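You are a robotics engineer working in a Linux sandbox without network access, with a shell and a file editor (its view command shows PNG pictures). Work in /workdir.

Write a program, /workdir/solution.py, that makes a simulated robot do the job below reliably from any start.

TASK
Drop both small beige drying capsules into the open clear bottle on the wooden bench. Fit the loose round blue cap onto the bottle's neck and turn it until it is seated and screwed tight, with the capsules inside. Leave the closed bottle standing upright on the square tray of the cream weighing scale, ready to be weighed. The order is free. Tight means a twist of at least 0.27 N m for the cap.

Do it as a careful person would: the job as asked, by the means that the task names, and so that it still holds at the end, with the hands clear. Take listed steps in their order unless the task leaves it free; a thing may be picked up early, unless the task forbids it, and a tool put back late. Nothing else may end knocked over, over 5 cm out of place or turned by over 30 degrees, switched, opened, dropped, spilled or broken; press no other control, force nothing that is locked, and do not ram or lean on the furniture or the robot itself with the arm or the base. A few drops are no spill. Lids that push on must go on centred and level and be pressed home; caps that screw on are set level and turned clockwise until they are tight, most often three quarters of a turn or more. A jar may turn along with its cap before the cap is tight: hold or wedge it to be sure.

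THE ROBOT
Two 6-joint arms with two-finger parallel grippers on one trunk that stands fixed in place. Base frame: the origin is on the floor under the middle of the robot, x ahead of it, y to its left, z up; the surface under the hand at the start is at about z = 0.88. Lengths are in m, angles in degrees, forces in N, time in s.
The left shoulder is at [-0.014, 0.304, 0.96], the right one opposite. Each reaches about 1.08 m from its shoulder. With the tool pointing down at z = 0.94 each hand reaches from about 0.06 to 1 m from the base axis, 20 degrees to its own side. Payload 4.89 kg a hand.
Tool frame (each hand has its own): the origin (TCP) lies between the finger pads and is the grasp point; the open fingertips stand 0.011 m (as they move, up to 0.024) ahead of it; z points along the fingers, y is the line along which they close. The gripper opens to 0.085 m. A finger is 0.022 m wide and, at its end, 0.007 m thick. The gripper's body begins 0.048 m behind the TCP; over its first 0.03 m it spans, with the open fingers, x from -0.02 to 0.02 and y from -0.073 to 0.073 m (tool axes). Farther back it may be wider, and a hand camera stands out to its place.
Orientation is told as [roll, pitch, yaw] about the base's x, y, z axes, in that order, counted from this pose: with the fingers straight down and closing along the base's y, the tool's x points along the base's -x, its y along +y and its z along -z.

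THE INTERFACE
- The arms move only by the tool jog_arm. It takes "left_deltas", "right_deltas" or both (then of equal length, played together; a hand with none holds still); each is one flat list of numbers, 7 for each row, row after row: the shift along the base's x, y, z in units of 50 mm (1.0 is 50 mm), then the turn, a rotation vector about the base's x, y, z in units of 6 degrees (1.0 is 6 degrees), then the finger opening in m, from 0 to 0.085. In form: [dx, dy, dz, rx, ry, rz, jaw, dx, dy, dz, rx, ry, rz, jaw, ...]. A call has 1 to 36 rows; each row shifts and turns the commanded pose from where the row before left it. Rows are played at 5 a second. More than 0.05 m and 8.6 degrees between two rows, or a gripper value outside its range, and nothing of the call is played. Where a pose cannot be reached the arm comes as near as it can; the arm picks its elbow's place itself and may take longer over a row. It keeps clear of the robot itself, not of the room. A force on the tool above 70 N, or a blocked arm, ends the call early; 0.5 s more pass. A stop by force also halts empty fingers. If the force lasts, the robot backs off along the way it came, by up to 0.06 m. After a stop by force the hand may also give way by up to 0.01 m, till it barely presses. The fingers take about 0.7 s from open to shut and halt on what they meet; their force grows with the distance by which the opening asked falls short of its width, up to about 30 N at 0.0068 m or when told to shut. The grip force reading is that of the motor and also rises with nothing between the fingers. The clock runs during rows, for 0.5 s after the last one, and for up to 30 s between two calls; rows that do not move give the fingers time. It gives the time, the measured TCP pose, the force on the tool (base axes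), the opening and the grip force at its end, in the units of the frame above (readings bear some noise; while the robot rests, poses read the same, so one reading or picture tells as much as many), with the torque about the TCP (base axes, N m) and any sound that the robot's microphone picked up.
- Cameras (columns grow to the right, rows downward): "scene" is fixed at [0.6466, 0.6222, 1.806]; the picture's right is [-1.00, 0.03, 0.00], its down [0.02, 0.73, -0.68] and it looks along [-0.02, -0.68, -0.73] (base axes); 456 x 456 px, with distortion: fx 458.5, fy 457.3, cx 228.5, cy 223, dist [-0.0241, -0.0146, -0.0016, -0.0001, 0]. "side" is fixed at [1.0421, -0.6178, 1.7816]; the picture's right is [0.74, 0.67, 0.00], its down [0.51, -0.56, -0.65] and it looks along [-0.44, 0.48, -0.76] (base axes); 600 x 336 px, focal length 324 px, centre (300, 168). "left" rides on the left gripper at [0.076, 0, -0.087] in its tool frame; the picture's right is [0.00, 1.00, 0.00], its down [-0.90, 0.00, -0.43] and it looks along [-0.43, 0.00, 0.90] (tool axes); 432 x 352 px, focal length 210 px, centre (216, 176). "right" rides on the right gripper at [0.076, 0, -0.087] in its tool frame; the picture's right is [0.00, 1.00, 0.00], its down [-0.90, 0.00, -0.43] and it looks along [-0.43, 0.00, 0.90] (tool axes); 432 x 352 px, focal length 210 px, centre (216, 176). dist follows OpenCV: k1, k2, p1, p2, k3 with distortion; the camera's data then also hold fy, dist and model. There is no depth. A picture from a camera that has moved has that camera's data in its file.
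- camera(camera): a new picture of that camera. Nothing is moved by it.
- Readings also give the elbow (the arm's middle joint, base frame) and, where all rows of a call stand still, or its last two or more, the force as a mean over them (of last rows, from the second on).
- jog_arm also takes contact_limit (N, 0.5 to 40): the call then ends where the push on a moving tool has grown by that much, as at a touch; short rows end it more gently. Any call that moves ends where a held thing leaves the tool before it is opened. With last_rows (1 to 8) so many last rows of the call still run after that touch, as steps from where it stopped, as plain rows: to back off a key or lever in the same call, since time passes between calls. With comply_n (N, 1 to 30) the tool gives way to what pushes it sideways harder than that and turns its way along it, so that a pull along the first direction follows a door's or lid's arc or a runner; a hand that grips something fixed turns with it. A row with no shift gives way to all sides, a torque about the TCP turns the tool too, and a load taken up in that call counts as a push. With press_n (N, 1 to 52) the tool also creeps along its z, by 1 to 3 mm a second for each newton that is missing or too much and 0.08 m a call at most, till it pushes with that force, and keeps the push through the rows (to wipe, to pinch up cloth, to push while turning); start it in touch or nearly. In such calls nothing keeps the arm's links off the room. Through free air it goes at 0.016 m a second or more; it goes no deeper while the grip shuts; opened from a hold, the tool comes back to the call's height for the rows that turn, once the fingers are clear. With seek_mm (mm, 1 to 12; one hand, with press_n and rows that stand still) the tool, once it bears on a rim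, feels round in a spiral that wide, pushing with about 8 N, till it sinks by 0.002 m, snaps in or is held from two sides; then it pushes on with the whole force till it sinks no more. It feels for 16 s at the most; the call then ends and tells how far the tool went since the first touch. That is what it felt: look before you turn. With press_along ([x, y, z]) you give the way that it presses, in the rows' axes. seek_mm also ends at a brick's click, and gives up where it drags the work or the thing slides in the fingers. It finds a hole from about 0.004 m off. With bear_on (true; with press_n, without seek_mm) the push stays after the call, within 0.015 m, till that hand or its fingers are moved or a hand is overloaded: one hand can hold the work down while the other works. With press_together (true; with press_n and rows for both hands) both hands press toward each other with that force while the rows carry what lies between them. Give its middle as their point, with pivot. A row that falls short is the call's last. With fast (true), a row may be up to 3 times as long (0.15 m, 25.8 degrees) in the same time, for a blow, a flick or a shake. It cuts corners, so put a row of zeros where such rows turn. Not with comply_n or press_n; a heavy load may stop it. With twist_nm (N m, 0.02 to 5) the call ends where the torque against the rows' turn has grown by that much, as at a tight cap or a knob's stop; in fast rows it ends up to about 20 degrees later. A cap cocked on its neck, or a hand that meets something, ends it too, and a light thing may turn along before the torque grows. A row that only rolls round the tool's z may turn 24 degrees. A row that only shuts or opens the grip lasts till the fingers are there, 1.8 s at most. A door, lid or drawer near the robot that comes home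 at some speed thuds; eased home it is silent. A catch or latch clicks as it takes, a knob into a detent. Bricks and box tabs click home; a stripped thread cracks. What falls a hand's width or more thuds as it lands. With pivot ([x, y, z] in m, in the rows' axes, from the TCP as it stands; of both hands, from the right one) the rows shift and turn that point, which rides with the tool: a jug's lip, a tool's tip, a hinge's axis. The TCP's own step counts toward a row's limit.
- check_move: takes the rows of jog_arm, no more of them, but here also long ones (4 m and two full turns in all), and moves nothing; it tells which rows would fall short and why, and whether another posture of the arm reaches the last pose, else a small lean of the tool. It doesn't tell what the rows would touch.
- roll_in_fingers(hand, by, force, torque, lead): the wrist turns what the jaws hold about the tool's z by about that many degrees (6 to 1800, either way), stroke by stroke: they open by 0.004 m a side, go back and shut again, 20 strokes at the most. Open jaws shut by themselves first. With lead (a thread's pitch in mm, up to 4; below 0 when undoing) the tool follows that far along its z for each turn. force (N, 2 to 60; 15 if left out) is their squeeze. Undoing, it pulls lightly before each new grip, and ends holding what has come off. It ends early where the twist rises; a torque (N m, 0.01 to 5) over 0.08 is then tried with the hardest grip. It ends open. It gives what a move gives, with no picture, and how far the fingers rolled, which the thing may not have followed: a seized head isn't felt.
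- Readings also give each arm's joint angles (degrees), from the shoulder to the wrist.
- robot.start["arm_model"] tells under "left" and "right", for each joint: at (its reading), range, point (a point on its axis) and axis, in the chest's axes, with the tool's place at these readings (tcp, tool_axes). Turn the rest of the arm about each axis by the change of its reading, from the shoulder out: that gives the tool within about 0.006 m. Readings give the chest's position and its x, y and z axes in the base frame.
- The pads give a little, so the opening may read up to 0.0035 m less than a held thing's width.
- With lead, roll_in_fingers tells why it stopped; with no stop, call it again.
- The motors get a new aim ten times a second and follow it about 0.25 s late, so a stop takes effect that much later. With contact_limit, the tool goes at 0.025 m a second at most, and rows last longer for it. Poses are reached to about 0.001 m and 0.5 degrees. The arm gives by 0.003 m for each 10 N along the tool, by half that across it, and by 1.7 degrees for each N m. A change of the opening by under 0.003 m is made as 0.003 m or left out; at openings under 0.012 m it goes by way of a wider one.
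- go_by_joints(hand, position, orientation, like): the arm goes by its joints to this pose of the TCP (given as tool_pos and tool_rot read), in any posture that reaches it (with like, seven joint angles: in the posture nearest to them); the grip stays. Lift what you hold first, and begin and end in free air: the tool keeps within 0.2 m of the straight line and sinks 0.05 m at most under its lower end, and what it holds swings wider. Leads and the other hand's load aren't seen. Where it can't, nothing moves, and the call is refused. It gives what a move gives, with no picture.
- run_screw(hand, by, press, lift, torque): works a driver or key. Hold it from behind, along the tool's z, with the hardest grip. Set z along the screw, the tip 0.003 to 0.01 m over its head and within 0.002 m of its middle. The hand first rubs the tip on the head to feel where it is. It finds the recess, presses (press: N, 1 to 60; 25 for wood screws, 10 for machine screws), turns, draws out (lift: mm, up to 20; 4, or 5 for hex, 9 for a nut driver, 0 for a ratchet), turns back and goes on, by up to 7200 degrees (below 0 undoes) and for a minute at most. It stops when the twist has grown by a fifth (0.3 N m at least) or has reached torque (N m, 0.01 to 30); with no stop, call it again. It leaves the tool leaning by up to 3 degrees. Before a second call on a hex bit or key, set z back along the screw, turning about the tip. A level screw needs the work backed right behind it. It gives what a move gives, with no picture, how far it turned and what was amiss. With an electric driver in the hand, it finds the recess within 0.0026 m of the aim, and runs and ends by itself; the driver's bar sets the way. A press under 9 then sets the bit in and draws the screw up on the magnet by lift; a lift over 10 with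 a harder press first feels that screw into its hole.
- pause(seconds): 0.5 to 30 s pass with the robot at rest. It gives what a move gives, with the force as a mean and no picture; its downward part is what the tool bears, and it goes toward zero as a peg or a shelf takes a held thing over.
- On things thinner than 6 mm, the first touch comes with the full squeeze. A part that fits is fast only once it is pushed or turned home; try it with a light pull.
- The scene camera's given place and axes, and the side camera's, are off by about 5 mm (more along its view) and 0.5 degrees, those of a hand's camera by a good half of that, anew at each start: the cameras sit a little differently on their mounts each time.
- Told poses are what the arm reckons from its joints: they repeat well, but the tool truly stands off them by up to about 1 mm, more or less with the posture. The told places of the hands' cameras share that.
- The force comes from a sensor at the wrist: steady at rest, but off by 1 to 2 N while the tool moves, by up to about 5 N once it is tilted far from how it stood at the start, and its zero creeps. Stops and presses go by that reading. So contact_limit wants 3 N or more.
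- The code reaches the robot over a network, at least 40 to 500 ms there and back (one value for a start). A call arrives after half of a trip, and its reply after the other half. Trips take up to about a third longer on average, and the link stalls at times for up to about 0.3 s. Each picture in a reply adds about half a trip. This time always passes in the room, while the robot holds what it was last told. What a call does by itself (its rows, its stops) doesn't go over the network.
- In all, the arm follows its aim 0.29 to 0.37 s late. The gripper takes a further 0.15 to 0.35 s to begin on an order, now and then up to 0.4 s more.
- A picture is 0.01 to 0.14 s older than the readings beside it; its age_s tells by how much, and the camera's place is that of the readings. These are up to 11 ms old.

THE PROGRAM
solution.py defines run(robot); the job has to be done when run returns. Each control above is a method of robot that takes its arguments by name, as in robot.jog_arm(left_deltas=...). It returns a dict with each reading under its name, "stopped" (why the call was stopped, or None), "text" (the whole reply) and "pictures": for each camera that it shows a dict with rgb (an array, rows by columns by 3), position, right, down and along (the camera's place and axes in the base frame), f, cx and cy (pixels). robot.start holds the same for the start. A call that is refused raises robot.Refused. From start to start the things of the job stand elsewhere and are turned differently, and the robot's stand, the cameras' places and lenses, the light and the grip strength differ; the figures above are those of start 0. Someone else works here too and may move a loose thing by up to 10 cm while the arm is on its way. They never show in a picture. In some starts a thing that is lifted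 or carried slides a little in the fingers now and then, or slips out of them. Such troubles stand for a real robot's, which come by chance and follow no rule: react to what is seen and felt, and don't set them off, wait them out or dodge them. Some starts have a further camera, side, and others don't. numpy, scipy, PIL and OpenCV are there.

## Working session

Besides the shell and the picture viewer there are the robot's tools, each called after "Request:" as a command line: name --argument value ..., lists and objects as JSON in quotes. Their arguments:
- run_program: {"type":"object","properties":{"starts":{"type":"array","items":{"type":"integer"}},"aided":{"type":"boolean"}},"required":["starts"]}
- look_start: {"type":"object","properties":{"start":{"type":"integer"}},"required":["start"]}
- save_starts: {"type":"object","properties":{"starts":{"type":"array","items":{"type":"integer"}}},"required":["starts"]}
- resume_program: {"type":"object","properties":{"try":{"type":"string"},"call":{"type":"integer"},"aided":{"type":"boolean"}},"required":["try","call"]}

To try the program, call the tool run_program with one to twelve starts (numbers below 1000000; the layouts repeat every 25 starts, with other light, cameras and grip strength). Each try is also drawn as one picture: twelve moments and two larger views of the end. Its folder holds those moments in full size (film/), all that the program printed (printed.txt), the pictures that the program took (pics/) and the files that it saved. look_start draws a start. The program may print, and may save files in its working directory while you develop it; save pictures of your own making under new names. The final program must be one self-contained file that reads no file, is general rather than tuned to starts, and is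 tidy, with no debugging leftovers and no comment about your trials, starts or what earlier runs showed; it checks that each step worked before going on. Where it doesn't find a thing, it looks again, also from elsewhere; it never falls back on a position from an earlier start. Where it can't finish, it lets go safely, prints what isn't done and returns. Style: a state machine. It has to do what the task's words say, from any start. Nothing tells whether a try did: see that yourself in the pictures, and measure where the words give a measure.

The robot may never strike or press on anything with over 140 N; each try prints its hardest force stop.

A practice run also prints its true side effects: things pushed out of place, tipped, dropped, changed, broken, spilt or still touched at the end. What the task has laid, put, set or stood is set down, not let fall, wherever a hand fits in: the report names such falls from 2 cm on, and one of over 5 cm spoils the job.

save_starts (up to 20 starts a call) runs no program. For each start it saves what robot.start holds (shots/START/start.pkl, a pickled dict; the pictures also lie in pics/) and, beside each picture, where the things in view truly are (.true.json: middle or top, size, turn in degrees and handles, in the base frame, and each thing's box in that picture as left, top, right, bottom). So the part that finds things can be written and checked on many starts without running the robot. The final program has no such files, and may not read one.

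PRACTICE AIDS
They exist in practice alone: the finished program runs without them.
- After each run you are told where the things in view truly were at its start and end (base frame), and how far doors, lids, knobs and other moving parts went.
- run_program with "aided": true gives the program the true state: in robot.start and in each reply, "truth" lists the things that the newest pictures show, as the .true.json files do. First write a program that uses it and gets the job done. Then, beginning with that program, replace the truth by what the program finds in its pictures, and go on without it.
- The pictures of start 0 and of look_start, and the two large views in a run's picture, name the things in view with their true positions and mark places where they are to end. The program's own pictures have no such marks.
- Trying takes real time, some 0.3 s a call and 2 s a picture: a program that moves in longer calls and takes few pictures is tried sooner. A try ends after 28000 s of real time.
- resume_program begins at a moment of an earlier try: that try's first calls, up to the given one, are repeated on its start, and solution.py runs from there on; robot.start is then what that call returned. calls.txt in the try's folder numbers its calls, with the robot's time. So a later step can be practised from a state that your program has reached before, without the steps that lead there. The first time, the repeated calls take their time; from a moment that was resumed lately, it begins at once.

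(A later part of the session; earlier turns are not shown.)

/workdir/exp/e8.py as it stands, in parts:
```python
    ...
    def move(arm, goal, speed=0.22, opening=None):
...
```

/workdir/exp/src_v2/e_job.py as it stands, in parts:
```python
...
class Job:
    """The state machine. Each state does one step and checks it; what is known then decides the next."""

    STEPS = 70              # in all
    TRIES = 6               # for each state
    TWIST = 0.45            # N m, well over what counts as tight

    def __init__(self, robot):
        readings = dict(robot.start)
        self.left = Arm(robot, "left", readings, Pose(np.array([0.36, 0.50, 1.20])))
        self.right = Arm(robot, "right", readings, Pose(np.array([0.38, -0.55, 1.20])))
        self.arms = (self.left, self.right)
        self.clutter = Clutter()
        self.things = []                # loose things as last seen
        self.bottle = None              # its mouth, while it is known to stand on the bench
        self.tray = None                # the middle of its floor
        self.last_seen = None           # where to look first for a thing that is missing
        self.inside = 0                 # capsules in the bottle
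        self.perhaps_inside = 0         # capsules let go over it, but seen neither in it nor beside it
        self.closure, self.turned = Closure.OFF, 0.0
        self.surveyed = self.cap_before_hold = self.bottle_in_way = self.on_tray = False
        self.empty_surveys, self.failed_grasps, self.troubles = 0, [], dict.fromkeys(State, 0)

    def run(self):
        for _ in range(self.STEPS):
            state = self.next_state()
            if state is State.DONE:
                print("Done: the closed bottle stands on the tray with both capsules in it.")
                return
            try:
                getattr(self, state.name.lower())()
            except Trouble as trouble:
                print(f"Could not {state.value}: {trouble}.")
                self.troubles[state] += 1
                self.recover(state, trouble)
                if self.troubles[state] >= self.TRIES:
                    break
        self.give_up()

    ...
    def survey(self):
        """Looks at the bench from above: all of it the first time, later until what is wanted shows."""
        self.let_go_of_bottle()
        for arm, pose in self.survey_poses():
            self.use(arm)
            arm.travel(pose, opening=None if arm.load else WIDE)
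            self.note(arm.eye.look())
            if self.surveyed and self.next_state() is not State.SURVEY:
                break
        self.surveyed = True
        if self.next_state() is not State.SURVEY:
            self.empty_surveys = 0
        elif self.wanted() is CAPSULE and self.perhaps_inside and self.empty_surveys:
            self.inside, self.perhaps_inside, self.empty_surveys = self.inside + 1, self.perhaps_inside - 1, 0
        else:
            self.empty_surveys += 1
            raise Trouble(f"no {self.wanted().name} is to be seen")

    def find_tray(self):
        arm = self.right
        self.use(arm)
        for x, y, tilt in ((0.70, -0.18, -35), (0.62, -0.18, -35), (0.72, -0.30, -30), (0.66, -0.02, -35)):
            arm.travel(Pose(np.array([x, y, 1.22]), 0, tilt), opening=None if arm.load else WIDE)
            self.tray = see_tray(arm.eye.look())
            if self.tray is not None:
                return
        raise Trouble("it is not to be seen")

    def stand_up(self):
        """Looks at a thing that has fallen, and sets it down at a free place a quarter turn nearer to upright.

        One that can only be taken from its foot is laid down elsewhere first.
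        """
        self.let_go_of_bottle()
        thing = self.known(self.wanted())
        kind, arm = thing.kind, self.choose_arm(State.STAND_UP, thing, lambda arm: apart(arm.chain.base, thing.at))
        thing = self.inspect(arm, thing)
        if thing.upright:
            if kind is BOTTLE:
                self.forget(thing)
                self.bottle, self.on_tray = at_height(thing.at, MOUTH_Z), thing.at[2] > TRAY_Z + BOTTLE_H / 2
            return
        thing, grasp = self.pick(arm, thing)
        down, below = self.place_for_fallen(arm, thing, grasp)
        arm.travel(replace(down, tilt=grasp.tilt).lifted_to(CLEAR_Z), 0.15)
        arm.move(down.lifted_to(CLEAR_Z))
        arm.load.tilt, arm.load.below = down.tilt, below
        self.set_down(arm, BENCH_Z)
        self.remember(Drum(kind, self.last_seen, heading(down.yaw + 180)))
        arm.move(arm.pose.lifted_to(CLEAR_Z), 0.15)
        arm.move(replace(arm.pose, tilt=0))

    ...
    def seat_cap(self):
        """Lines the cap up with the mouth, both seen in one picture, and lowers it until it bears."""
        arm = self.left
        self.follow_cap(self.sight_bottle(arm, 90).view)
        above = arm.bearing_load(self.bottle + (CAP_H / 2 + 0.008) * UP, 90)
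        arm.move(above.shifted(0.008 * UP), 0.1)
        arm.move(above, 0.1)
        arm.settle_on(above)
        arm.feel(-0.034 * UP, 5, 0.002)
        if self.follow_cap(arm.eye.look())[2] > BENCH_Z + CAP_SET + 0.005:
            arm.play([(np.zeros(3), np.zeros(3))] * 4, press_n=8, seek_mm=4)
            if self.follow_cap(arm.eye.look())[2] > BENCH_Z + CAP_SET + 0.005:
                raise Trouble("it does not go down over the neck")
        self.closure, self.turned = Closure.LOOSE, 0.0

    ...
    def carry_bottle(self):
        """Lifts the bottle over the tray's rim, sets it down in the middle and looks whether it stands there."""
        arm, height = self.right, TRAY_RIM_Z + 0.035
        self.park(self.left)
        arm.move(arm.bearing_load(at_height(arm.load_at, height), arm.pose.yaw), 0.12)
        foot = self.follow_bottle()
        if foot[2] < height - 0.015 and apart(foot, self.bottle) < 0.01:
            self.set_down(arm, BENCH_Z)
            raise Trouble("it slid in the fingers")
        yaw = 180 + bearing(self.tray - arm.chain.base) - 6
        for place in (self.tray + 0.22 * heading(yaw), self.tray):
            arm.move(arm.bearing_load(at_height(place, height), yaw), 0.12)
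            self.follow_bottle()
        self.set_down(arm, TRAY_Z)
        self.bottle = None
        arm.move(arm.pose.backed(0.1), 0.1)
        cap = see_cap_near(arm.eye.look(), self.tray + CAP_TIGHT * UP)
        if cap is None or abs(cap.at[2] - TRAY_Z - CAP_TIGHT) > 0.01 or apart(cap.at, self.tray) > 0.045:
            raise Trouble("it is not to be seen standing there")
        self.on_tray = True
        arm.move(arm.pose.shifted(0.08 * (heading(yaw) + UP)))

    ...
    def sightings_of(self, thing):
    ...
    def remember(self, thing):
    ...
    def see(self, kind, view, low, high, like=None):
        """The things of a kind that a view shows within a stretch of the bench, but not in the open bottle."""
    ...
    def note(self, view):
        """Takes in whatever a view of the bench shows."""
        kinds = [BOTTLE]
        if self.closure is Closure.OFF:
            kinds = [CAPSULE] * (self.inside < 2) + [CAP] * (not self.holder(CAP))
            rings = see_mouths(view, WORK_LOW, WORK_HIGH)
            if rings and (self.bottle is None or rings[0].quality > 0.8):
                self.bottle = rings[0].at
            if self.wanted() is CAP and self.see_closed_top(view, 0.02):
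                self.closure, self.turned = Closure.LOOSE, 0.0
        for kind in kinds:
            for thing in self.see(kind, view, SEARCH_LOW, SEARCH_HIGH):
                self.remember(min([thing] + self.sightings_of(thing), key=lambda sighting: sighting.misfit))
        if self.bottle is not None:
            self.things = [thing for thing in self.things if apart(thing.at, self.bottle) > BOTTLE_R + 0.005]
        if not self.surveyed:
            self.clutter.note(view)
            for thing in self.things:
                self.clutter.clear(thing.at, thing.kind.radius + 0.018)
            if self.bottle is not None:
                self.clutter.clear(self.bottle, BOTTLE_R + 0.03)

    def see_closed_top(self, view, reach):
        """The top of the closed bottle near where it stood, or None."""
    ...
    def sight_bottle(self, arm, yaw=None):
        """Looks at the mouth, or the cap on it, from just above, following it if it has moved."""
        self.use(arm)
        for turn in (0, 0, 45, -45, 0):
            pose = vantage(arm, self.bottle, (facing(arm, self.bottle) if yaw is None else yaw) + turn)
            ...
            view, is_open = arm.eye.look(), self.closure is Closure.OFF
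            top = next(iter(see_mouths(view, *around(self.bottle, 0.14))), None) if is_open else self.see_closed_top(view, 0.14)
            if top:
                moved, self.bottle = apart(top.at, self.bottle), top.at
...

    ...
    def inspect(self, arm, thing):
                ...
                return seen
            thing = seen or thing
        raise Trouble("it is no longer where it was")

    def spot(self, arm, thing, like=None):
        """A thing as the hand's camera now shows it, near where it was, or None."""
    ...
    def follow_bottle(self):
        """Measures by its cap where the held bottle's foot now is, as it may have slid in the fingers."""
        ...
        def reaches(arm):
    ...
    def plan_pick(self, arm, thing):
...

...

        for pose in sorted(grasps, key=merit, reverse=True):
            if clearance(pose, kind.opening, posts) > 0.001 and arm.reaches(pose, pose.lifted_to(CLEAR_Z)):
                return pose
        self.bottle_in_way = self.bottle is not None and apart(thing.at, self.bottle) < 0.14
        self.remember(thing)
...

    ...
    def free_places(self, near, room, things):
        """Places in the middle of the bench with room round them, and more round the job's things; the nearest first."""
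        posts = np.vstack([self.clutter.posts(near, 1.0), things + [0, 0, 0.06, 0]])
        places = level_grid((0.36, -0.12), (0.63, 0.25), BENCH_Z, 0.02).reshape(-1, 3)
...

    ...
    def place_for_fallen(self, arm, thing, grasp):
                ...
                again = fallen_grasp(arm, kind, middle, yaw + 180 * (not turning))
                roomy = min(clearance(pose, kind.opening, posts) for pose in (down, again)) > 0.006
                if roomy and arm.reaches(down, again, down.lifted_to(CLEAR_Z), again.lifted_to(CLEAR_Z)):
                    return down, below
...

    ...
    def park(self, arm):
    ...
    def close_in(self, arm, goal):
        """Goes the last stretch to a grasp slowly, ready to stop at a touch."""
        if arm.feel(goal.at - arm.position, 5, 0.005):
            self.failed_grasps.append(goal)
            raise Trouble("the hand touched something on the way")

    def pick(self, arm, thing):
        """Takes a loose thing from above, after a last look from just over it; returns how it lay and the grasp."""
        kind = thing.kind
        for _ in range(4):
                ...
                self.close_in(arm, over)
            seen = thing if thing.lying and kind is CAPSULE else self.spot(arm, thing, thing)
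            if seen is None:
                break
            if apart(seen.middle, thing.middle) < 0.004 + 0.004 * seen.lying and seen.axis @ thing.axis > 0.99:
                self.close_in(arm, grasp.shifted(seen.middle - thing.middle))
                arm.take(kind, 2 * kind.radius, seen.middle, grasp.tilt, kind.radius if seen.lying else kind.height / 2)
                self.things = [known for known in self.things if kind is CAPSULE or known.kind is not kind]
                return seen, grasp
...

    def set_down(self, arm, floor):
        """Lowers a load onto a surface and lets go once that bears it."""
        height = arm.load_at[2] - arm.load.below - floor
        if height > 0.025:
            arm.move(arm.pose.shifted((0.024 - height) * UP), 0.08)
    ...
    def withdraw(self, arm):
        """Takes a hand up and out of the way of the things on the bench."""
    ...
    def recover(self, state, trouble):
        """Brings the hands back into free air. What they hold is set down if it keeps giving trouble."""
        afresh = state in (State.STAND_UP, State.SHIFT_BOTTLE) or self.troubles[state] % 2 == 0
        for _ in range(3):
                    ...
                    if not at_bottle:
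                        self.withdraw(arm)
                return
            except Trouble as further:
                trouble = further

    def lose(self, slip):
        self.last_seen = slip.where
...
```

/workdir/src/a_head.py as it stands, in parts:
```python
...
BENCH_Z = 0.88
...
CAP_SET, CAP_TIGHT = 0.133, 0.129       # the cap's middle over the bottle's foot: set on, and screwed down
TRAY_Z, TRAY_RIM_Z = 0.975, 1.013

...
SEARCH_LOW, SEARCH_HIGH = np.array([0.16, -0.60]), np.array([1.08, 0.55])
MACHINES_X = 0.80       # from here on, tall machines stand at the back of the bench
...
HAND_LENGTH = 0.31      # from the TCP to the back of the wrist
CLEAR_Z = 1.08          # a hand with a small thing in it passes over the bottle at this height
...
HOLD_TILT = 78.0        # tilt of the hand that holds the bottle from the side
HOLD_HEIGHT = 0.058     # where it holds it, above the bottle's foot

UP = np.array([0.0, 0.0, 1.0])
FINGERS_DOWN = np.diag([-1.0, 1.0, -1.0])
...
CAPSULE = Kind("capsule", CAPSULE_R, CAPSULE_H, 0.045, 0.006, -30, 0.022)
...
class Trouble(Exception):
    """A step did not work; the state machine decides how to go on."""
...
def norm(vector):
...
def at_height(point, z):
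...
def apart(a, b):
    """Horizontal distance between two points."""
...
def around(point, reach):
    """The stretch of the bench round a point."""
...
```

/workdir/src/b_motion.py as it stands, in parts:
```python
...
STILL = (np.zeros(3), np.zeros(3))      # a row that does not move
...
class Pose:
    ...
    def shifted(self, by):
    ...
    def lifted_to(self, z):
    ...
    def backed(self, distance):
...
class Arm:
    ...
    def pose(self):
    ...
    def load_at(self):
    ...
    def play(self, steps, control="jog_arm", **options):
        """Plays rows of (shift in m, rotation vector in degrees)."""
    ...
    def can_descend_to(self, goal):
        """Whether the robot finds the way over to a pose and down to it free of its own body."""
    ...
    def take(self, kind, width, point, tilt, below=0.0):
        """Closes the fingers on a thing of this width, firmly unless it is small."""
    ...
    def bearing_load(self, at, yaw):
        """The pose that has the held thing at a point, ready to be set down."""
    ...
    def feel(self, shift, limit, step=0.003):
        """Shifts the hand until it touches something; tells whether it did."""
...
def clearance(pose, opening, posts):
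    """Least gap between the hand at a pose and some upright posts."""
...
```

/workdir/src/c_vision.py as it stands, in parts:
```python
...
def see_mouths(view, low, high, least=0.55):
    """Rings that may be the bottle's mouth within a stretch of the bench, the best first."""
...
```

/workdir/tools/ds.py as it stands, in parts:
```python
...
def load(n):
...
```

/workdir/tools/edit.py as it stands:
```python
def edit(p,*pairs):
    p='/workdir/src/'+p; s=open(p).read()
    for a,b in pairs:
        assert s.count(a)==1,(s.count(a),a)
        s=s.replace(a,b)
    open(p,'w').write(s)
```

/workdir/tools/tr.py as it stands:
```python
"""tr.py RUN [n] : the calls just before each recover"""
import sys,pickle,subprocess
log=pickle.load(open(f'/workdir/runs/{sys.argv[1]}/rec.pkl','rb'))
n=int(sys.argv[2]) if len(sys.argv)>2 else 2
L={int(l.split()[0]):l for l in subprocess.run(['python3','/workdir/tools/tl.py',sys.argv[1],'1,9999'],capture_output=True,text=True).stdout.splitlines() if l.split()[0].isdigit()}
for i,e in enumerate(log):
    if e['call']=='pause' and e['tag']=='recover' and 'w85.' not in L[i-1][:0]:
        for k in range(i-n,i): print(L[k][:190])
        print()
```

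```bash
cd /workdir && PYTHONPATH=tools python3 - <<'E'
from edit import edit
edit('e_job.py',
("""    TRIES = 6               # for each state
""","""    TRIES = 6               # in a row, for each state
"""),
("""        self.bottle = None              # its mouth""","""        self.mistaken = []              # places at which a closer look found nothing
        self.bottle = None              # its mouth"""),
("""                getattr(self, state.name.lower())()
            except Trouble as trouble:
                print(f"Could not {state.value}: {trouble}.")
                self.troubles[state] += 1
                self.recover(state, trouble)
                if self.troubles[state] >= self.TRIES:
                    break
""","""                getattr(self, state.name.lower())()
                self.troubles[state] = 0
            except Trouble as trouble:
                print(f"Could not {state.value}: {trouble}.")
                self.troubles[state] += 1
                if not self.recover(state, trouble) or self.troubles[state] >= self.TRIES:
                    break
"""),
("""            self.empty_surveys += 1
            raise""","""            self.empty_surveys, self.mistaken = self.empty_surveys + 1, []
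            raise"""),
("""        arm.load.tilt, arm.load.below = down.tilt, below
        self.set_down(arm, BENCH_Z)
""","""        self.set_down(arm, BENCH_Z, below)
"""),
("""            for thing in self.see(kind, view, SEARCH_LOW, SEARCH_HIGH):
                self.remember(min([thing] + self.sightings_of(thing), key=lambda sighting: sighting.misfit))
""","""            for thing in self.see(kind, view, SEARCH_LOW, SEARCH_HIGH):
                if kind is not CAPSULE or all(apart(thing.at, place) > 0.02 for place in self.mistaken):
                    self.remember(min([thing] + self.sightings_of(thing), key=lambda sighting: sighting.misfit))
"""),
("""            top = next(iter(see_mouths(view, *around(self.bottle, 0.14))), None) if is_open else self.see_closed_top(view, 0.14)
""","""            mouths = see_mouths(view, *around(self.bottle, 0.14)) if is_open else [self.see_closed_top(view, 0.14)]
            top = next(iter(mouths), None)
"""),
("""            thing = seen or thing
        raise""","""            thing = seen or thing
        self.mistaken.append(thing.at)
        raise"""),
("""            if clearance(pose, kind.opening, posts) > 0.001 and arm.reaches(pose, pose.lifted_to(CLEAR_Z)):
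                return pose
""","""            free = clearance(pose, kind.opening, posts) > 0.001
            if free and arm.reaches(pose, pose.lifted_to(CLEAR_Z)) and arm.can_descend_to(pose):
                return pose
"""),
('''        """Places in the middle of the bench with room round them, and more round the job's things; the nearest first."""
''','''        """Places in the middle of the bench with room round them, and more to the job's things; the nearest first."""
'''),
("""                roomy = min(clearance(pose, kind.opening, posts) for pose in (down, again)) > 0.006
                if roomy and""","""                if down.backed(HAND_LENGTH).at[0] > MACHINES_X - 0.03:
                    continue
                roomy = min(clearance(pose, kind.opening, posts) for pose in (down, again)) > 0.006
                if roomy and"""),
("""        if arm.feel(goal.at - arm.position, 5, 0.005):
            self.failed_grasps.append(goal)
            raise Trouble("the hand touched something on the way")
""","""        touched = arm.feel(goal.at - arm.position, 5, 0.005)
        if touched or norm(goal.at - arm.position) > 0.008:
            self.failed_grasps.append(goal)
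            raise Trouble("the hand touched something on the way" if touched else "the hand fell short")
"""),
('''        """Takes a loose thing from above, after a last look from just over it; returns how it lay and the grasp."""
''','''        """Takes a loose thing from above; returns how it lay and the grasp.

        Unless it lies on its side, it gets a last look from just over it.
        """
'''),
("""            seen = thing if thing.lying and kind is CAPSULE else self.spot(arm, thing, thing)
            if seen is None:
                break
            if apart(seen.middle, thing.middle) < 0.004 + 0.004 * seen.lying and seen.axis @ thing.axis > 0.99:
                self.close_in(arm, grasp.shifted(seen.middle - thing.middle))
                arm.take(kind, 2 * kind.radius, seen.middle, grasp.tilt, kind.radius if seen.lying else kind.height / 2)
""","""            seen = thing if thing.lying else self.spot(arm, thing, thing)
            if seen is None or seen.lying != thing.lying:
                break
            if apart(seen.at, thing.at) < 0.004:
                self.close_in(arm, grasp.shifted(seen.at - thing.at))
                below = kind.radius if seen.lying else kind.height / 2
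                arm.take(kind, 2 * kind.radius, seen.middle, grasp.tilt, below)
"""),
('''    def set_down(self, arm, floor):
        """Lowers a load onto a surface and lets go once that bears it."""
        height = arm.load_at[2] - arm.load.below - floor
''','''    def set_down(self, arm, floor, below=None):
        """Lowers a load onto a surface and lets go once that bears it; below is given if it has been turned."""
        height = arm.load_at[2] - (below or arm.load.below) - floor
'''),
('''        """Brings the hands back into free air. What they hold is set down if it keeps giving trouble."""
''','''        """Brings the hands back into free air and tells whether that worked.

        What they hold is set down if it keeps giving trouble.
        """
'''),
("""                        self.withdraw(arm)
                return
            except Trouble as further:
                trouble = further
""","""                        self.withdraw(arm)
                return True
            except Trouble as further:
                trouble = further
        return False
"""),
("arm.play([(np.zeros(3), np.zeros(3))] * 4, press_n","arm.play([STILL] * 4, press_n"))
E
awk 'length>120{print FILENAME": "FNR}' src/*.py; grep -n "def put_away" -A22 src/e_job.py
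```

```text
707:    def put_away(self, arm):
708-        """Sets what a hand holds down on the bench: the bottle where it was taken, else at a free place."""
709-        kind = arm.load.kind
710-        if kind is CAP and self.closure is not Closure.OFF:
711-            arm.release(CAP.opening)
712-            return
713-        if arm.load_at[2] - arm.load.below > BENCH_Z + 0.005:
714-            if kind is BOTTLE and self.bottle is not None:
715-                spot = at_height(self.bottle, arm.load_at[2])
716-                arm.move(arm.bearing_load(spot, arm.pose.yaw), 0.12)
717-            else:
718-                self.withdraw(arm)
719-                self.let_go_of_bottle()
720-                self.use(arm)
721-                spot = self.free_places(arm.position, 0.035 + kind.height / 2, self.own_posts())[0]
722-                arm.travel(arm.bearing_load(spot, facing(arm, spot)).lifted_to(CLEAR_Z), 0.15)
723-        self.set_down(arm, BENCH_Z)
724-
725-    def give_up(self):
726-        """Sets down what the hands hold, takes them clear and tells what is left to do."""
727-        for arm in self.arms:
728-            try:
729-                if arm.load:
```

```bash
cd /workdir && PYTHONPATH=tools python3 - <<'E'
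from edit import edit
edit('a_head.py',("""HOLD_HEIGHT = 0.058     # where it holds it, above the bottle's foot
""","""HOLD_HEIGHT = 0.058     # where it holds it, above the bottle's foot
CARRY_Z = 1.048         # height of the bottle's foot on the way over the tray's rim
"""),("TRAY_Z, TRAY_RIM_Z = 0.975, 1.013","TRAY_Z = 0.975"))
edit('e_job.py',
("""        arm, height = self.right, TRAY_RIM_Z + 0.035
        self.park(self.left)
        arm.move(arm.bearing_load(at_height(arm.load_at, height), arm.pose.yaw), 0.12)
        foot = self.follow_bottle()
        if foot[2] < height - 0.015 and""","""        arm = self.right
        self.park(self.left)
        arm.move(arm.bearing_load(at_height(arm.load_at, CARRY_Z), arm.pose.yaw), 0.12)
        foot = self.follow_bottle()
        if foot[2] < CARRY_Z - 0.015 and"""),
("arm.move(arm.bearing_load(at_height(place, height), yaw), 0.12)","arm.move(arm.bearing_load(at_height(place, CARRY_Z), yaw), 0.12)"),
("""                spot = at_height(self.bottle, arm.load_at[2])
                arm.move(arm.bearing_load(spot, arm.pose.yaw), 0.12)
""","""                height = CARRY_Z if arm.sideways else arm.load_at[2]
                for spot in (arm.load_at, self.bottle):
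                    arm.move(arm.bearing_load(at_height(spot, height), arm.pose.yaw), 0.12)
"""))
E
grep -n TRAY_RIM src/*.py; ./build.sh dev exp/e8.py
```

```text
1812 solution.py
```

Request:
run_program --starts '[31,54,30,36,38]' --aided true

```text
start 31: the program ran to its end; ended at 524 s after 248 calls; force stops 0; side effects: sample bottle was dropped, not set down; sample bottle/cap was dropped, not set down; picture: runs/016_start31/film.png
truly, at the start (base frame, m): desiccant capsule middle [0.278, -0.373, 0.895], turned 77.0 degrees; sample bottle middle [0.37, 0.018, 0.948], turned 33.0 degrees; desiccant capsule middle [0.314, 0.14, 0.895], turned 105.0 degrees; counting scale dish top [0.87, -0.17, 0.975], turned -90.0 degrees; hex bolt middle [0.48, -0.174, 0.887], turned -89.0 degrees; large nut middle [0.492, -0.097, 0.888], turned -96.0 degrees; hex bolt middle [0.518, -0.307, 0.887], turned -91.0 degrees; cap middle [0.43, 0.134, 0.893], turned -90.0 degrees; hex bolt middle [0.569, -0.307, 0.887], turned -96.0 degrees; hex bolt middle [0.603, -0.174, 0.887], turned -83.0 degrees; large nut middle [0.582, -0.096, 0.888], turned -97.0 degrees; counting scale zero button middle [0.705, -0.195, 0.93], slid to -0.0 (shut 0.0, open 0.004); large nut middle [0.583, -0.05, 0.888], turned -96.0 degrees; counting scale piece dial middle [0.698, -0.258, 0.922], turned to 0.0 degrees (shut 0.0, open 180.0); battery pack middle [0.58, -0.43, 0.909], turned -90.0 degrees; sanding block middle [0.52, 0.254, 0.895], turned -10.0 degrees
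truly, at the end (base frame, m): desiccant capsule middle [0.867, -0.172, 0.988], turned 132.0 degrees; sample bottle middle [0.856, -0.169, 1.042], turned 71.0 degrees; desiccant capsule middle [0.842, -0.18, 0.988], turned -142.0 degrees; counting scale dish top [0.87, -0.17, 0.974], turned -90.0 degrees; cap middle [0.856, -0.169, 1.103], turned -6.0 degrees; counting scale zero button middle [0.705, -0.195, 0.93], slid to -0.0 (shut 0.0, open 0.004); counting scale piece dial middle [0.698, -0.258, 0.922], turned to 0.0 degrees (shut 0.0, open 180.0); counting scale pan middle [0.87, -0.17, 0.978], slid to 0.0011 (shut -0.003, open 0.014); counting scale switch middle [0.77, -0.312, 0.922], turned to -0.0 degrees (shut 0.0, open 90.0); hex bolt middle [0.603, -0.174, 0.887], turned -83.0 degrees; large nut middle [0.582, -0.096, 0.888], turned -97.0 degrees; hex bolt middle [0.569, -0.307, 0.887], turned -96.0 degrees; large nut middle [0.629, -0.051, 0.888], turned -86.0 degrees; large nut middle [0.583, -0.05, 0.888], turned -96.0 degrees; hex bolt middle [0.518, -0.307, 0.887], turned -91.0 degrees; hex bolt middle [0.48, -0.174, 0.887], turned -89.0 degrees
truly, parts that move: counting scale zero button slides from 0 (shut) to 4 (open) mm: -0 at the start, -0 to -0 on the way, -0 at the end; counting scale piece dial turns from 0 (shut) to 180 (open) degrees: 0 at the start, 0 to 0 on the way, 0 at the end; thickness gauge lever turns from 0 (shut) to 70 (open) degrees: -0 at the start, -0 to -0 on the way, -0 at the end; hand tapper crank turns from 0 (shut) to 2345 (open) degrees: 0 at the start, 0 to 0 on the way, 0 at the end; thickness gauge plunger slides from 0 (shut) to 58 (open) mm: -0 at the start, -0 to -0 on the way, -0 at the end; thickness gauge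 switch turns from 0 (shut) to 90 (open) degrees: 0 at the start, 0 to 0 on the way, 0 at the end; hand tapper spindle slides from 0 (shut) to 11 (open) mm: 0 at the start, 0 to 0 on the way, 0 at the end; hand tapper carriage slides from 0 (shut) to 100 (open) mm: 0 at the start, 0 to 0 on the way, 0 at the end
Could not drop the capsule into the bottle: the right hand did not get there: it fell short.
DROP cap [0.43 0.13 1.07]
Could not set the cap on the neck: the cap slipped out of the fingers.
The cap went round by 409 degrees and took 0.46 N m.
DROP bottle [0.37 0.02 1.09]
Could not stand the bottle on the tray: the bottle slipped out of the fingers.
Could not stand the bottle on the tray: the bottle slipped out of the fingers.
Done: the closed bottle stands on the tray with both capsules in it.
surv find_tray pick_caps drop_caps drop_caps pick_caps drop_caps hold_bott pick_cap seat_cap surv pick_cap hold_bott seat_cap scre_cap carr_bott surv stan_up stan_up shif_bott hold_bott carr_bott surv stan_up hold_bott carr_bott cpu 10

start 54: the program ran to its end; ended at 582 s after 250 calls; force stops 0; side effects: count bolt was pushed out of place; picture: runs/016_start54/film.png
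truly, at the start (base frame, m): desiccant capsule middle [0.478, 0.121, 0.895], turned -115.0 degrees; sample bottle middle [0.734, 0.082, 0.948], turned 32.0 degrees; desiccant capsule middle [0.396, -0.126, 0.895], turned -171.0 degrees; counting scale dish top [0.92, -0.17, 0.975], turned -90.0 degrees; hex bolt middle [0.53, -0.174, 0.887], turned -89.0 degrees; large nut middle [0.542, -0.097, 0.888], turned -96.0 degrees
truly, at the end (base frame, m): desiccant capsule middle [0.897, -0.181, 0.994], turned -80.0 degrees; sample bottle middle [0.914, -0.168, 1.042], turned -17.0 degrees; desiccant capsule middle [0.917, -0.16, 0.988], turned -102.0 degrees; counting scale dish top [0.92, -0.17, 0.974], turned -90.0 degrees; cap middle [0.914, -0.168, 1.103], turned -89.0 degrees; counting scale zero button middle [0.755, -0.195, 0.93], slid to -0.0 (shut 0.0, open 0.004); counting scale piece dial middle [0.748, -0.258, 0.922], turned to 0.0 degrees (shut 0.0, open 180.0); counting scale pan middle [0.92, -0.17, 0.978], slid to 0.0011 (shut -0.003, open 0.014); counting scale switch middle [0.82, -0.312, 0.922], turned to -0.0 degrees (shut 0.0, open 90.0); large nut middle [0.632, -0.096, 0.888], turned -97.0 degrees; hex bolt middle [0.619, -0.307, 0.887], turned -96.0 degrees; large nut middle [0.679, -0.051, 0.888], turned -86.0 degrees; large nut middle [0.633, -0.05, 0.888], turned -96.0 degrees; hex bolt middle [0.568, -0.307, 0.887], turned -91.0 degrees; hex bolt middle [0.557, -0.117, 0.887], turned 22.0 degrees; hex bolt middle [0.53, -0.174, 0.887], turned -89.0 degrees
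truly, parts that move: thickness gauge switch turns from 0 (shut) to 90 (open) degrees: 0 at the start, 0 to 0 on the way, 0 at the end; thickness gauge lever turns from 0 (shut) to 70 (open) degrees: -0 at the start, -0 to -0 on the way, -0 at the end; hand tapper crank turns from 0 (shut) to 2345 (open) degrees: 0 at the start, 0 to 0 on the way, 0 at the end; thickness gauge plunger slides from 0 (shut) to 58 (open) mm: -0 at the start, -0 to -0 on the way, -0 at the end; hand tapper spindle slides from 0 (shut) to 11 (open) mm: 0 at the start, 0 to 0 on the way, 0 at the end; dowel collar steel dowel slides from 0 (shut) to 13 (open) mm: 0 at the start, 0 to 0 on the way, 0 at the end; bush housing bronze bush slides from 0 (shut) to 17 (open) mm: 0 at the start, 0 to 0 on the way, 0 at the end; counting scale zero button slides from 0 (shut) to 4 (open) mm: -0 at the start, -0 to -0 on the way, -0 at the end
DROP capsule [ 0.4  -0.13  1.02]
Could not drop the capsule into the bottle: the capsule slipped out of the fingers.
Could not stand up what has fallen: it is no longer where it was.
Could not pick up a capsule: it has fallen over.
DROP cap [0.54 0.19 1.  ]
Could not set the cap on the neck: the cap slipped out of the fingers.
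The cap went round by 412 degrees and took 0.46 N m.
DROP bottle [ 0.7  -0.19  1.11]
Could not stand the bottle on the tray: the bottle slipped out of the fingers.
Done: the closed bottle stands on the tray with both capsules in it.
surv find_tray pick_caps drop_caps pick_caps drop_caps stan_up surv pick_caps stan_up stan_up pick_caps drop_caps hold_bott pick_cap seat_cap surv pick_cap hold_bott seat_cap scre_cap carr_bott surv stan_up stan_up hold_bott carr_bott cpu 12

start 30: the program ran to its end; ended at 627 s after 294 calls; force stops 0; side effects: none; picture: runs/016_start30/film.png
truly, at the start (base frame, m): desiccant capsule middle [0.455, -0.267, 0.895], turned 0.0 degrees; sample bottle middle [0.366, 0.167, 0.948], turned 77.0 degrees; desiccant capsule middle [0.494, 0.033, 0.895], turned 104.0 degrees; counting scale dish top [0.92, -0.12, 0.975], turned -90.0 degrees; hex bolt middle [0.53, -0.124, 0.887], turned -89.0 degrees; large nut middle [0.542, -0.047, 0.888], turned -96.0 degrees; large nut middle [0.632, -0.046, 0.888], turned -97.0 degrees; large nut middle [0.633, 0.0, 0.888], turned -96.0 degrees; hex bolt middle [0.653, -0.124, 0.887], turned -83.0 degrees; hex bolt middle [0.568, -0.257, 0.887], turned -91.0 degrees; hex bolt middle [0.619, -0.257, 0.887], turned -96.0 degrees; large nut middle [0.679, -0.001, 0.888], turned -86.0 degrees; cap middle [0.444, 0.24, 0.893], turned -90.0 degrees; counting scale zero button middle [0.755, -0.145, 0.93], slid to -0.0 (shut 0.0, open 0.004); counting scale piece dial middle [0.748, -0.208, 0.922], turned to 0.0 degrees (shut 0.0, open 180.0); sanding block middle [0.534, 0.36, 0.895], turned -10.0 degrees
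truly, at the end (base frame, m): desiccant capsule middle [0.892, -0.118, 0.994], turned -156.0 degrees; sample bottle middle [0.908, -0.125, 1.042], turned 36.0 degrees; desiccant capsule middle [0.913, -0.118, 0.988], turned 4.0 degrees; counting scale dish top [0.92, -0.12, 0.974], turned -90.0 degrees; cap middle [0.908, -0.125, 1.103], turned 155.0 degrees; counting scale zero button middle [0.755, -0.145, 0.93], slid to -0.0 (shut 0.0, open 0.004); counting scale piece dial middle [0.748, -0.208, 0.922], turned to 0.0 degrees (shut 0.0, open 180.0); counting scale pan middle [0.92, -0.12, 0.978], slid to 0.001 (shut -0.003, open 0.014); counting scale switch middle [0.82, -0.262, 0.922], turned to -0.0 degrees (shut 0.0, open 90.0); hex bolt middle [0.653, -0.124, 0.887], turned -83.0 degrees; hex bolt middle [0.619, -0.257, 0.887], turned -96.0 degrees; large nut middle [0.632, -0.046, 0.888], turned -97.0 degrees; large nut middle [0.679, -0.001, 0.888], turned -86.0 degrees; hex bolt middle [0.568, -0.257, 0.887], turned -91.0 degrees; large nut middle [0.633, 0.0, 0.888], turned -96.0 degrees; hex bolt middle [0.53, -0.124, 0.887], turned -89.0 degrees
truly, parts that move: counting scale zero button slides from 0 (shut) to 4 (open) mm: -0 at the start, -0 to -0 on the way, -0 at the end; counting scale piece dial turns from 0 (shut) to 180 (open) degrees: 0 at the start, 0 to 0 on the way, 0 at the end; thickness gauge switch turns from 0 (shut) to 90 (open) degrees: 0 at the start, 0 to 0 on the way, 0 at the end; thickness gauge lever turns from 0 (shut) to 70 (open) degrees: -0 at the start, -0 to -0 on the way, -0 at the end; thickness gauge plunger slides from 0 (shut) to 58 (open) mm: -0 at the start, -0 to -0 on the way, -0 at the end; hand tapper crank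 turns from 0 (shut) to 2345 (open) degrees: 0 at the start, 0 to 0 on the way, 0 at the end; counting scale switch turns from 0 (shut) to 90 (open) degrees: -0 at the start, -0 to -0 on the way, -0 at the end; counting scale pan slides from -3 (shut) to 14 (open) mm: 0 at the start, 0 to 1.6 on the way, 1 at the end
DROP capsule [ 0.45 -0.27  1.05]
Could not drop the capsule into the bottle: the capsule slipped out of the fingers.
DROP cap [0.44 0.24 0.99]
Could not set the cap on the neck: the cap slipped out of the fingers.
Could not stand up what has fallen: the cap slipped out of the fingers.
Could not pick up the cap: it has fallen over.
Could not take hold of the bottle: the cap slipped out of the fingers.
The cap went round by 411 degrees and took 0.46 N m.
DROP bottle [0.36 0.17 1.02]
Could not stand the bottle on the tray: the bottle slipped out of the fingers.
Done: the closed bottle stands on the tray with both capsules in it.
surv find_tray pick_caps drop_caps pick_caps drop_caps surv pick_caps drop_caps hold_bott pick_cap seat_cap surv stan_up stan_up surv pick_cap stan_up stan_up stan_up pick_cap hold_bott surv pick_cap hold_bott seat_cap scre_cap carr_bott surv stan_up hold_bott carr_bott cpu 14

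start 36: the program ran to its end; ended at 707 s after 279 calls; force stops 0; side effects: sample bottle was dropped, not set down; sample bottle/cap was dropped, not set down; picture: runs/016_start36/film.png
truly, at the start (base frame, m): desiccant capsule middle [0.428, -0.293, 0.895], turned 152.0 degrees; sample bottle middle [0.33, 0.034, 0.948], turned 69.0 degrees; desiccant capsule middle [0.295, -0.179, 0.895], turned -45.0 degrees; counting scale dish top [0.92, -0.22, 0.975], turned -90.0 degrees; cap middle [0.323, 0.14, 0.893], turned -90.0 degrees; sanding block middle [0.413, 0.26, 0.895], turned -10.0 degrees; ground spacer middle [0.493, 0.15, 0.886], turned -78.0 degrees; hex bolt middle [0.53, -0.224, 0.887], turned -89.0 degrees; large nut middle [0.542, -0.147, 0.888], turned -96.0 degrees; hex bolt middle [0.568, -0.357, 0.887], turned -91.0 degrees
truly, at the end (base frame, m): desiccant capsule middle [0.89, -0.228, 1.024], turned -134.0 degrees; sample bottle middle [0.909, -0.218, 1.042], turned -172.0 degrees; desiccant capsule middle [0.89, -0.228, 0.994], turned -179.0 degrees; counting scale dish top [0.92, -0.22, 0.974], turned -90.0 degrees; cap middle [0.909, -0.218, 1.103], turned 121.0 degrees; counting scale zero button middle [0.755, -0.245, 0.93], slid to -0.0 (shut 0.0, open 0.004); counting scale piece dial middle [0.748, -0.308, 0.922], turned to 0.0 degrees (shut 0.0, open 180.0); counting scale pan middle [0.92, -0.22, 0.978], slid to 0.0011 (shut -0.003, open 0.014); counting scale switch middle [0.82, -0.362, 0.922], turned to -0.0 degrees (shut 0.0, open 90.0); hex bolt middle [0.653, -0.224, 0.887], turned -83.0 degrees; large nut middle [0.632, -0.146, 0.888], turned -97.0 degrees; large nut middle [0.679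, -0.101, 0.888], turned -86.0 degrees; hex bolt middle [0.619, -0.357, 0.887], turned -96.0 degrees; large nut middle [0.634, -0.1, 0.888], turned -98.0 degrees; hex bolt middle [0.568, -0.357, 0.887], turned -91.0 degrees; hex bolt middle [0.53, -0.224, 0.887], turned -89.0 degrees
truly, parts that move: thickness gauge switch turns from 0 (shut) to 90 (open) degrees: 0 at the start, 0 to 0 on the way, 0 at the end; hand tapper crank turns from 0 (shut) to 2345 (open) degrees: 0 at the start, 0 to 0 on the way, 0 at the end; thickness gauge lever turns from 0 (shut) to 70 (open) degrees: -0 at the start, -0 to -0 on the way, -0 at the end; thickness gauge plunger slides from 0 (shut) to 58 (open) mm: -0 at the start, -0 to -0 on the way, -0 at the end; hand tapper spindle slides from 0 (shut) to 11 (open) mm: 0 at the start, 0 to 0 on the way, 0 at the end; hand tapper carriage slides from 0 (shut) to 100 (open) mm: 0 at the start, 0 to 0 on the way, 0 at the end; hand tapper oiler button slides from 0 (shut) to 4 (open) mm: -0 at the start, -0 to -0 on the way, -0 at the end; counting scale zero button slides from 0 (shut) to 4 (open) mm: -0 at the start, -0 to -0 on the way, -0 at the end
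DROP capsule [0.35 0.03 1.08]
Could not drop the capsule into the bottle: the capsule slipped out of the fingers.
Could not stand up what has fallen: it is no longer where it was.
DROP cap [0.32 0.14 1.07]
Could not set the cap on the neck: the cap slipped out of the fingers.
The cap went round by 411 degrees and took 0.46 N m.
DROP bottle [ 0.46 -0.07  1.11]
Could not stand the bottle on the tray: the bottle slipped out of the fingers.
Done: the closed bottle stands on the tray with both capsules in it.
surv find_tray pick_caps drop_caps pick_caps drop_caps stan_up stan_up stan_up pick_caps drop_caps hold_bott pick_cap seat_cap surv pick_cap hold_bott seat_cap scre_cap carr_bott surv stan_up stan_up shif_bott shif_bott hold_bott carr_bott cpu 12

start 38: the program ran to its end; ended at 637 s after 270 calls; force stops 0; side effects: none; picture: runs/016_start38/film.png
truly, at the start (base frame, m): desiccant capsule middle [0.639, -0.059, 0.895], turned 83.0 degrees; sample bottle middle [0.431, 0.145, 0.948], turned -157.0 degrees; desiccant capsule middle [0.531, -0.106, 0.895], turned -54.0 degrees; counting scale dish top [0.97, -0.12, 0.975], turned -90.0 degrees
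truly, at the end (base frame, m): desiccant capsule middle [0.952, -0.108, 0.994], turned 70.0 degrees; sample bottle middle [0.955, -0.121, 1.042], turned 140.0 degrees; desiccant capsule middle [0.944, -0.13, 0.994], turned -109.0 degrees; counting scale dish top [0.97, -0.12, 0.974], turned -90.0 degrees; cap middle [0.955, -0.121, 1.103], turned -90.0 degrees; counting scale zero button middle [0.805, -0.145, 0.93], slid to -0.0 (shut 0.0, open 0.004); counting scale piece dial middle [0.798, -0.208, 0.922], turned to 0.0 degrees (shut 0.0, open 180.0); counting scale pan middle [0.97, -0.12, 0.978], slid to 0.0011 (shut -0.003, open 0.014); counting scale switch middle [0.87, -0.262, 0.922], turned to -0.0 degrees (shut 0.0, open 90.0); hex bolt middle [0.703, -0.124, 0.887], turned -83.0 degrees; hex bolt middle [0.669, -0.257, 0.887], turned -96.0 degrees; large nut middle [0.682, -0.046, 0.888], turned -97.0 degrees; large nut middle [0.729, -0.001, 0.888], turned -86.0 degrees; large nut middle [0.683, 0.0, 0.888], turned -96.0 degrees; hex bolt middle [0.618, -0.257, 0.887], turned -91.0 degrees; hex bolt middle [0.582, -0.129, 0.887], turned -91.0 degrees
truly, parts that move: thickness gauge switch turns from 0 (shut) to 90 (open) degrees: 0 at the start, 0 to 0 on the way, 0 at the end; thickness gauge lever turns from 0 (shut) to 70 (open) degrees: -0 at the start, -0 to -0 on the way, -0 at the end; thickness gauge plunger slides from 0 (shut) to 58 (open) mm: -0 at the start, -0 to -0 on the way, -0 at the end; hand tapper crank turns from 0 (shut) to 2345 (open) degrees: 0 at the start, 0 to 0 on the way, 0 at the end; counting scale piece dial turns from 0 (shut) to 180 (open) degrees: 0 at the start, 0 to 0 on the way, 0 at the end; counting scale zero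 button slides from 0 (shut) to 4 (open) mm: -0 at the start, -0 to -0 on the way, -0 at the end; counting scale switch turns from 0 (shut) to 90 (open) degrees: -0 at the start, -0 to -0 on the way, -0 at the end; counting scale pan slides from -3 (shut) to 14 (open) mm: 0 at the start, 0 to 1.1 on the way, 1.1 at the end
DROP capsule [ 0.53 -0.11  0.99]
Could not drop the capsule into the bottle: the capsule slipped out of the fingers.
DROP cap [0.48 0.24 1.03]
Could not set the cap on the neck: the cap slipped out of the fingers.
Could not pick up the cap: the hand cannot get at it.
The cap went round by 411 degrees and took 0.50 N m.
DROP bottle [ 0.59 -0.07  1.11]
Could not stand the bottle on the tray: the bottle slipped out of the fingers.
Could not stand the bottle on the tray: the bottle slipped out of the fingers.
Done: the closed bottle stands on the tray with both capsules in it.
surv find_tray pick_caps drop_caps pick_caps drop_caps surv pick_caps drop_caps hold_bott pick_cap seat_cap surv pick_cap shif_bott pick_cap hold_bott seat_cap scre_cap carr_bott surv stan_up stan_up hold_bott carr_bott surv stan_up hold_bott carr_bott cpu 13
```

```bash
cd /workdir; python3 tools/tr.py 016_start31 3 | cut -c1-210; echo ======; python3 tools/tr.py 016_start30 3 | cut -c1-210 | sed -n 9,24p; python3 - <<'E'
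import pickle,numpy as np
log=pickle.load(open('/workdir/runs/016_start31/rec.pkl','rb'))
for i,e in enumerate(log):
    t=e['rep'].get('text','')
    for l in t.split('\n'):
        if 'short' in l: print(i,e['call'],e['tag'],l[:200],e['rep'].get('right_joint angles'),e['rep'].get('right_elbow'))
E
```

```text
33 capsule/pick_upright/pick/close_in r {'contact_limit': 5} [ 277.5 -372.3  913.1] [-0.2  0.1 12.4] w45.1 F [0.1 0.4 1. ] Tz0.02  
34 pick_capsule/pick_upright/pick r  [ 277.4 -372.2  913. ] [-0.2  0.1 12.4] w18.9 F [0.2 0.1 1. ] Tz0.03  
35 drop_capsule/sight_bottle r  [ 277.5 -371.8  943.5] [-0.3 -9.3 12.4] w18.9 F [0.  0.6 0.6] Tz-0.03 [-0.5 -0.  18. ] 

98 pick_cap/pick_upright/pick l  [430.2 134.1 907.8] [ -0.1  -0.3 -37.8] w46.4 F [0.  0.2 2.9] Tz0.01  
99 seat_cap/sight_bottle l  [ 430.   134.5 1055.2] [ -0.1  -3.5 -37.7] w46.4 F [ 0.1 -0.1 -1.4] Tz-0.03 [ 0.5  0.  14.8] 
100 seat_cap/sight_bottle l  [ 429.9  134.3 1073.7] [ -0.1  -3.5 -37.7] w85.3 F [-0.1  0.1 -0.9] Tz-0.04  

155 carry_bottle/park l  [ 359.6  500.3 1199.8] [-0.1  0.2 -0.2] w58.3 F [ 0.3 -0.2 -0.9] Tz-0.01  
156 carry_bottle r  [ 369.5   18.2 1068.7] [   0.8   74.8 -139.4] w68.9 F [-0.8  3.6 -0.1] Tz-0.49 [-56.6   0.   12.1] 
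157 carry_bottle r  [ 369.5   18.4 1087.2] [   0.8   74.8 -139.4] w85.3 F [-0.8  3.7  3.1] Tz-0.50  

210 hold_bottle r  [361.9 -19.1 938. ] [  -0.5   78.1 -145.4] w69.7 F [-1.2  3.   3.3] Tz-0.50  
211 carry_bottle/park l  [ 360.3  499.2 1200.3] [ 0.   0.3 -0.1] w85.3 F [-0.3  0.  -0.7] Tz0.00  
212 carry_bottle r  [ 362.1  -19.3 1029.3] [  -0.5   77.9 -145.7] w46.4 F [-1.   4.1  3.1] Tz-0.58 [-56.7  -0.   12.3] stopped in row 6 (right hand): the held thing left the tool; the comman

======
154 stand_up l  [ 535.8  230.3 1079.6] [ -0.1 -30.1 -46. ] w46.6 F [ 2.1 -0.6 -0.9] Tz-0.10 [ 0.3 -0.  18.3] 
155 stand_up l  [ 547.1  206.3 1080.7] [  0.1 -30.  -62.4] w46.6 F [ 1.4 -0.3 -1. ] Tz-0.10 [ 0.3 -0.  18.3] 
156 stand_up l  [ 548.3  206.4 1079.8] [ -0.5  60.2 -63.1] w33.7 F [-0.6  0.2  2.3] Tz-0.11 [ 0.3 -0.  18.3] stopped in row 18 (left hand): the held thing left the tool; the commanded pose i

161 survey CAM l desicca[363. 157. 900.] sample [365. 168. 948.] desicca[380. 167. 900.] cap[548. 268. 893.]
162 pick_cap/pick_upright/inspect l  [ 556.2  267.1 1079.4] [  0.   -0.1 -17.5] w68.1 F [ 0.6 -1.2  0.5] Tz-0.02  
163 pick_cap/pick_upright/inspect/spot CAM l desicca[363. 157. 900.] sample [365. 168. 948.] desicca[380. 167. 900.] cap[548. 268. 893.]

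206 ick_cap/pick_upright/pick/close_in l {'contact_limit': 5} [540.1 239.9 907.9] [ -0.2   0.1 -20.2] w68.4 F [-0.4 -1.1  1.3] Tz-0.02  
207 pick_cap/pick_upright/pick l  [540.1 239.9 908. ] [ -0.2   0.1 -20.2] w46.6 F [-0.2 -1.5  3.6] Tz-0.02  
208 hold_bottle/sight_bottle l  [ 539.8  240.4 1078.3] [ -0.2  -0.1 -20.2] w35.9 F [-0.3 -1.1  0.5] Tz-0.02 [-0.2 -0.  15. ] stopped in row 9 (left hand): the held thing left the tool; the c

259 carry_bottle/park l  [ 359.7  499.5 1200.3] [ 0.2  0.1 -0.1] w58.8 F [ 0.3 -1.6  1.3] Tz-0.03  
260 carry_bottle r  [364.3 167.3 998.9] [  -0.4   68.9 -130.3] w69.6 F [ 1.5 -0.8 -3.5] Tz0.20 [-56.8   0.   12.7] 
261 carry_bottle r  [ 364.4  167.1 1016.1] [  -0.4   68.9 -130.3] w84.7 F [ 2.  -0.6 -0.6] Tz0.23  

35 jog_arm drop_capsule/sight_bottle right hand out of reach, approached as far as the arm can: row 3 (row 3: the arm would meet the robot's body; short by 0.014 m and 4.0 degrees) [-34.0, -59.4, 0.0, 150.2, 97.4, 83.5, -46.0] [-0.239, -0.2093, 1.176]
```

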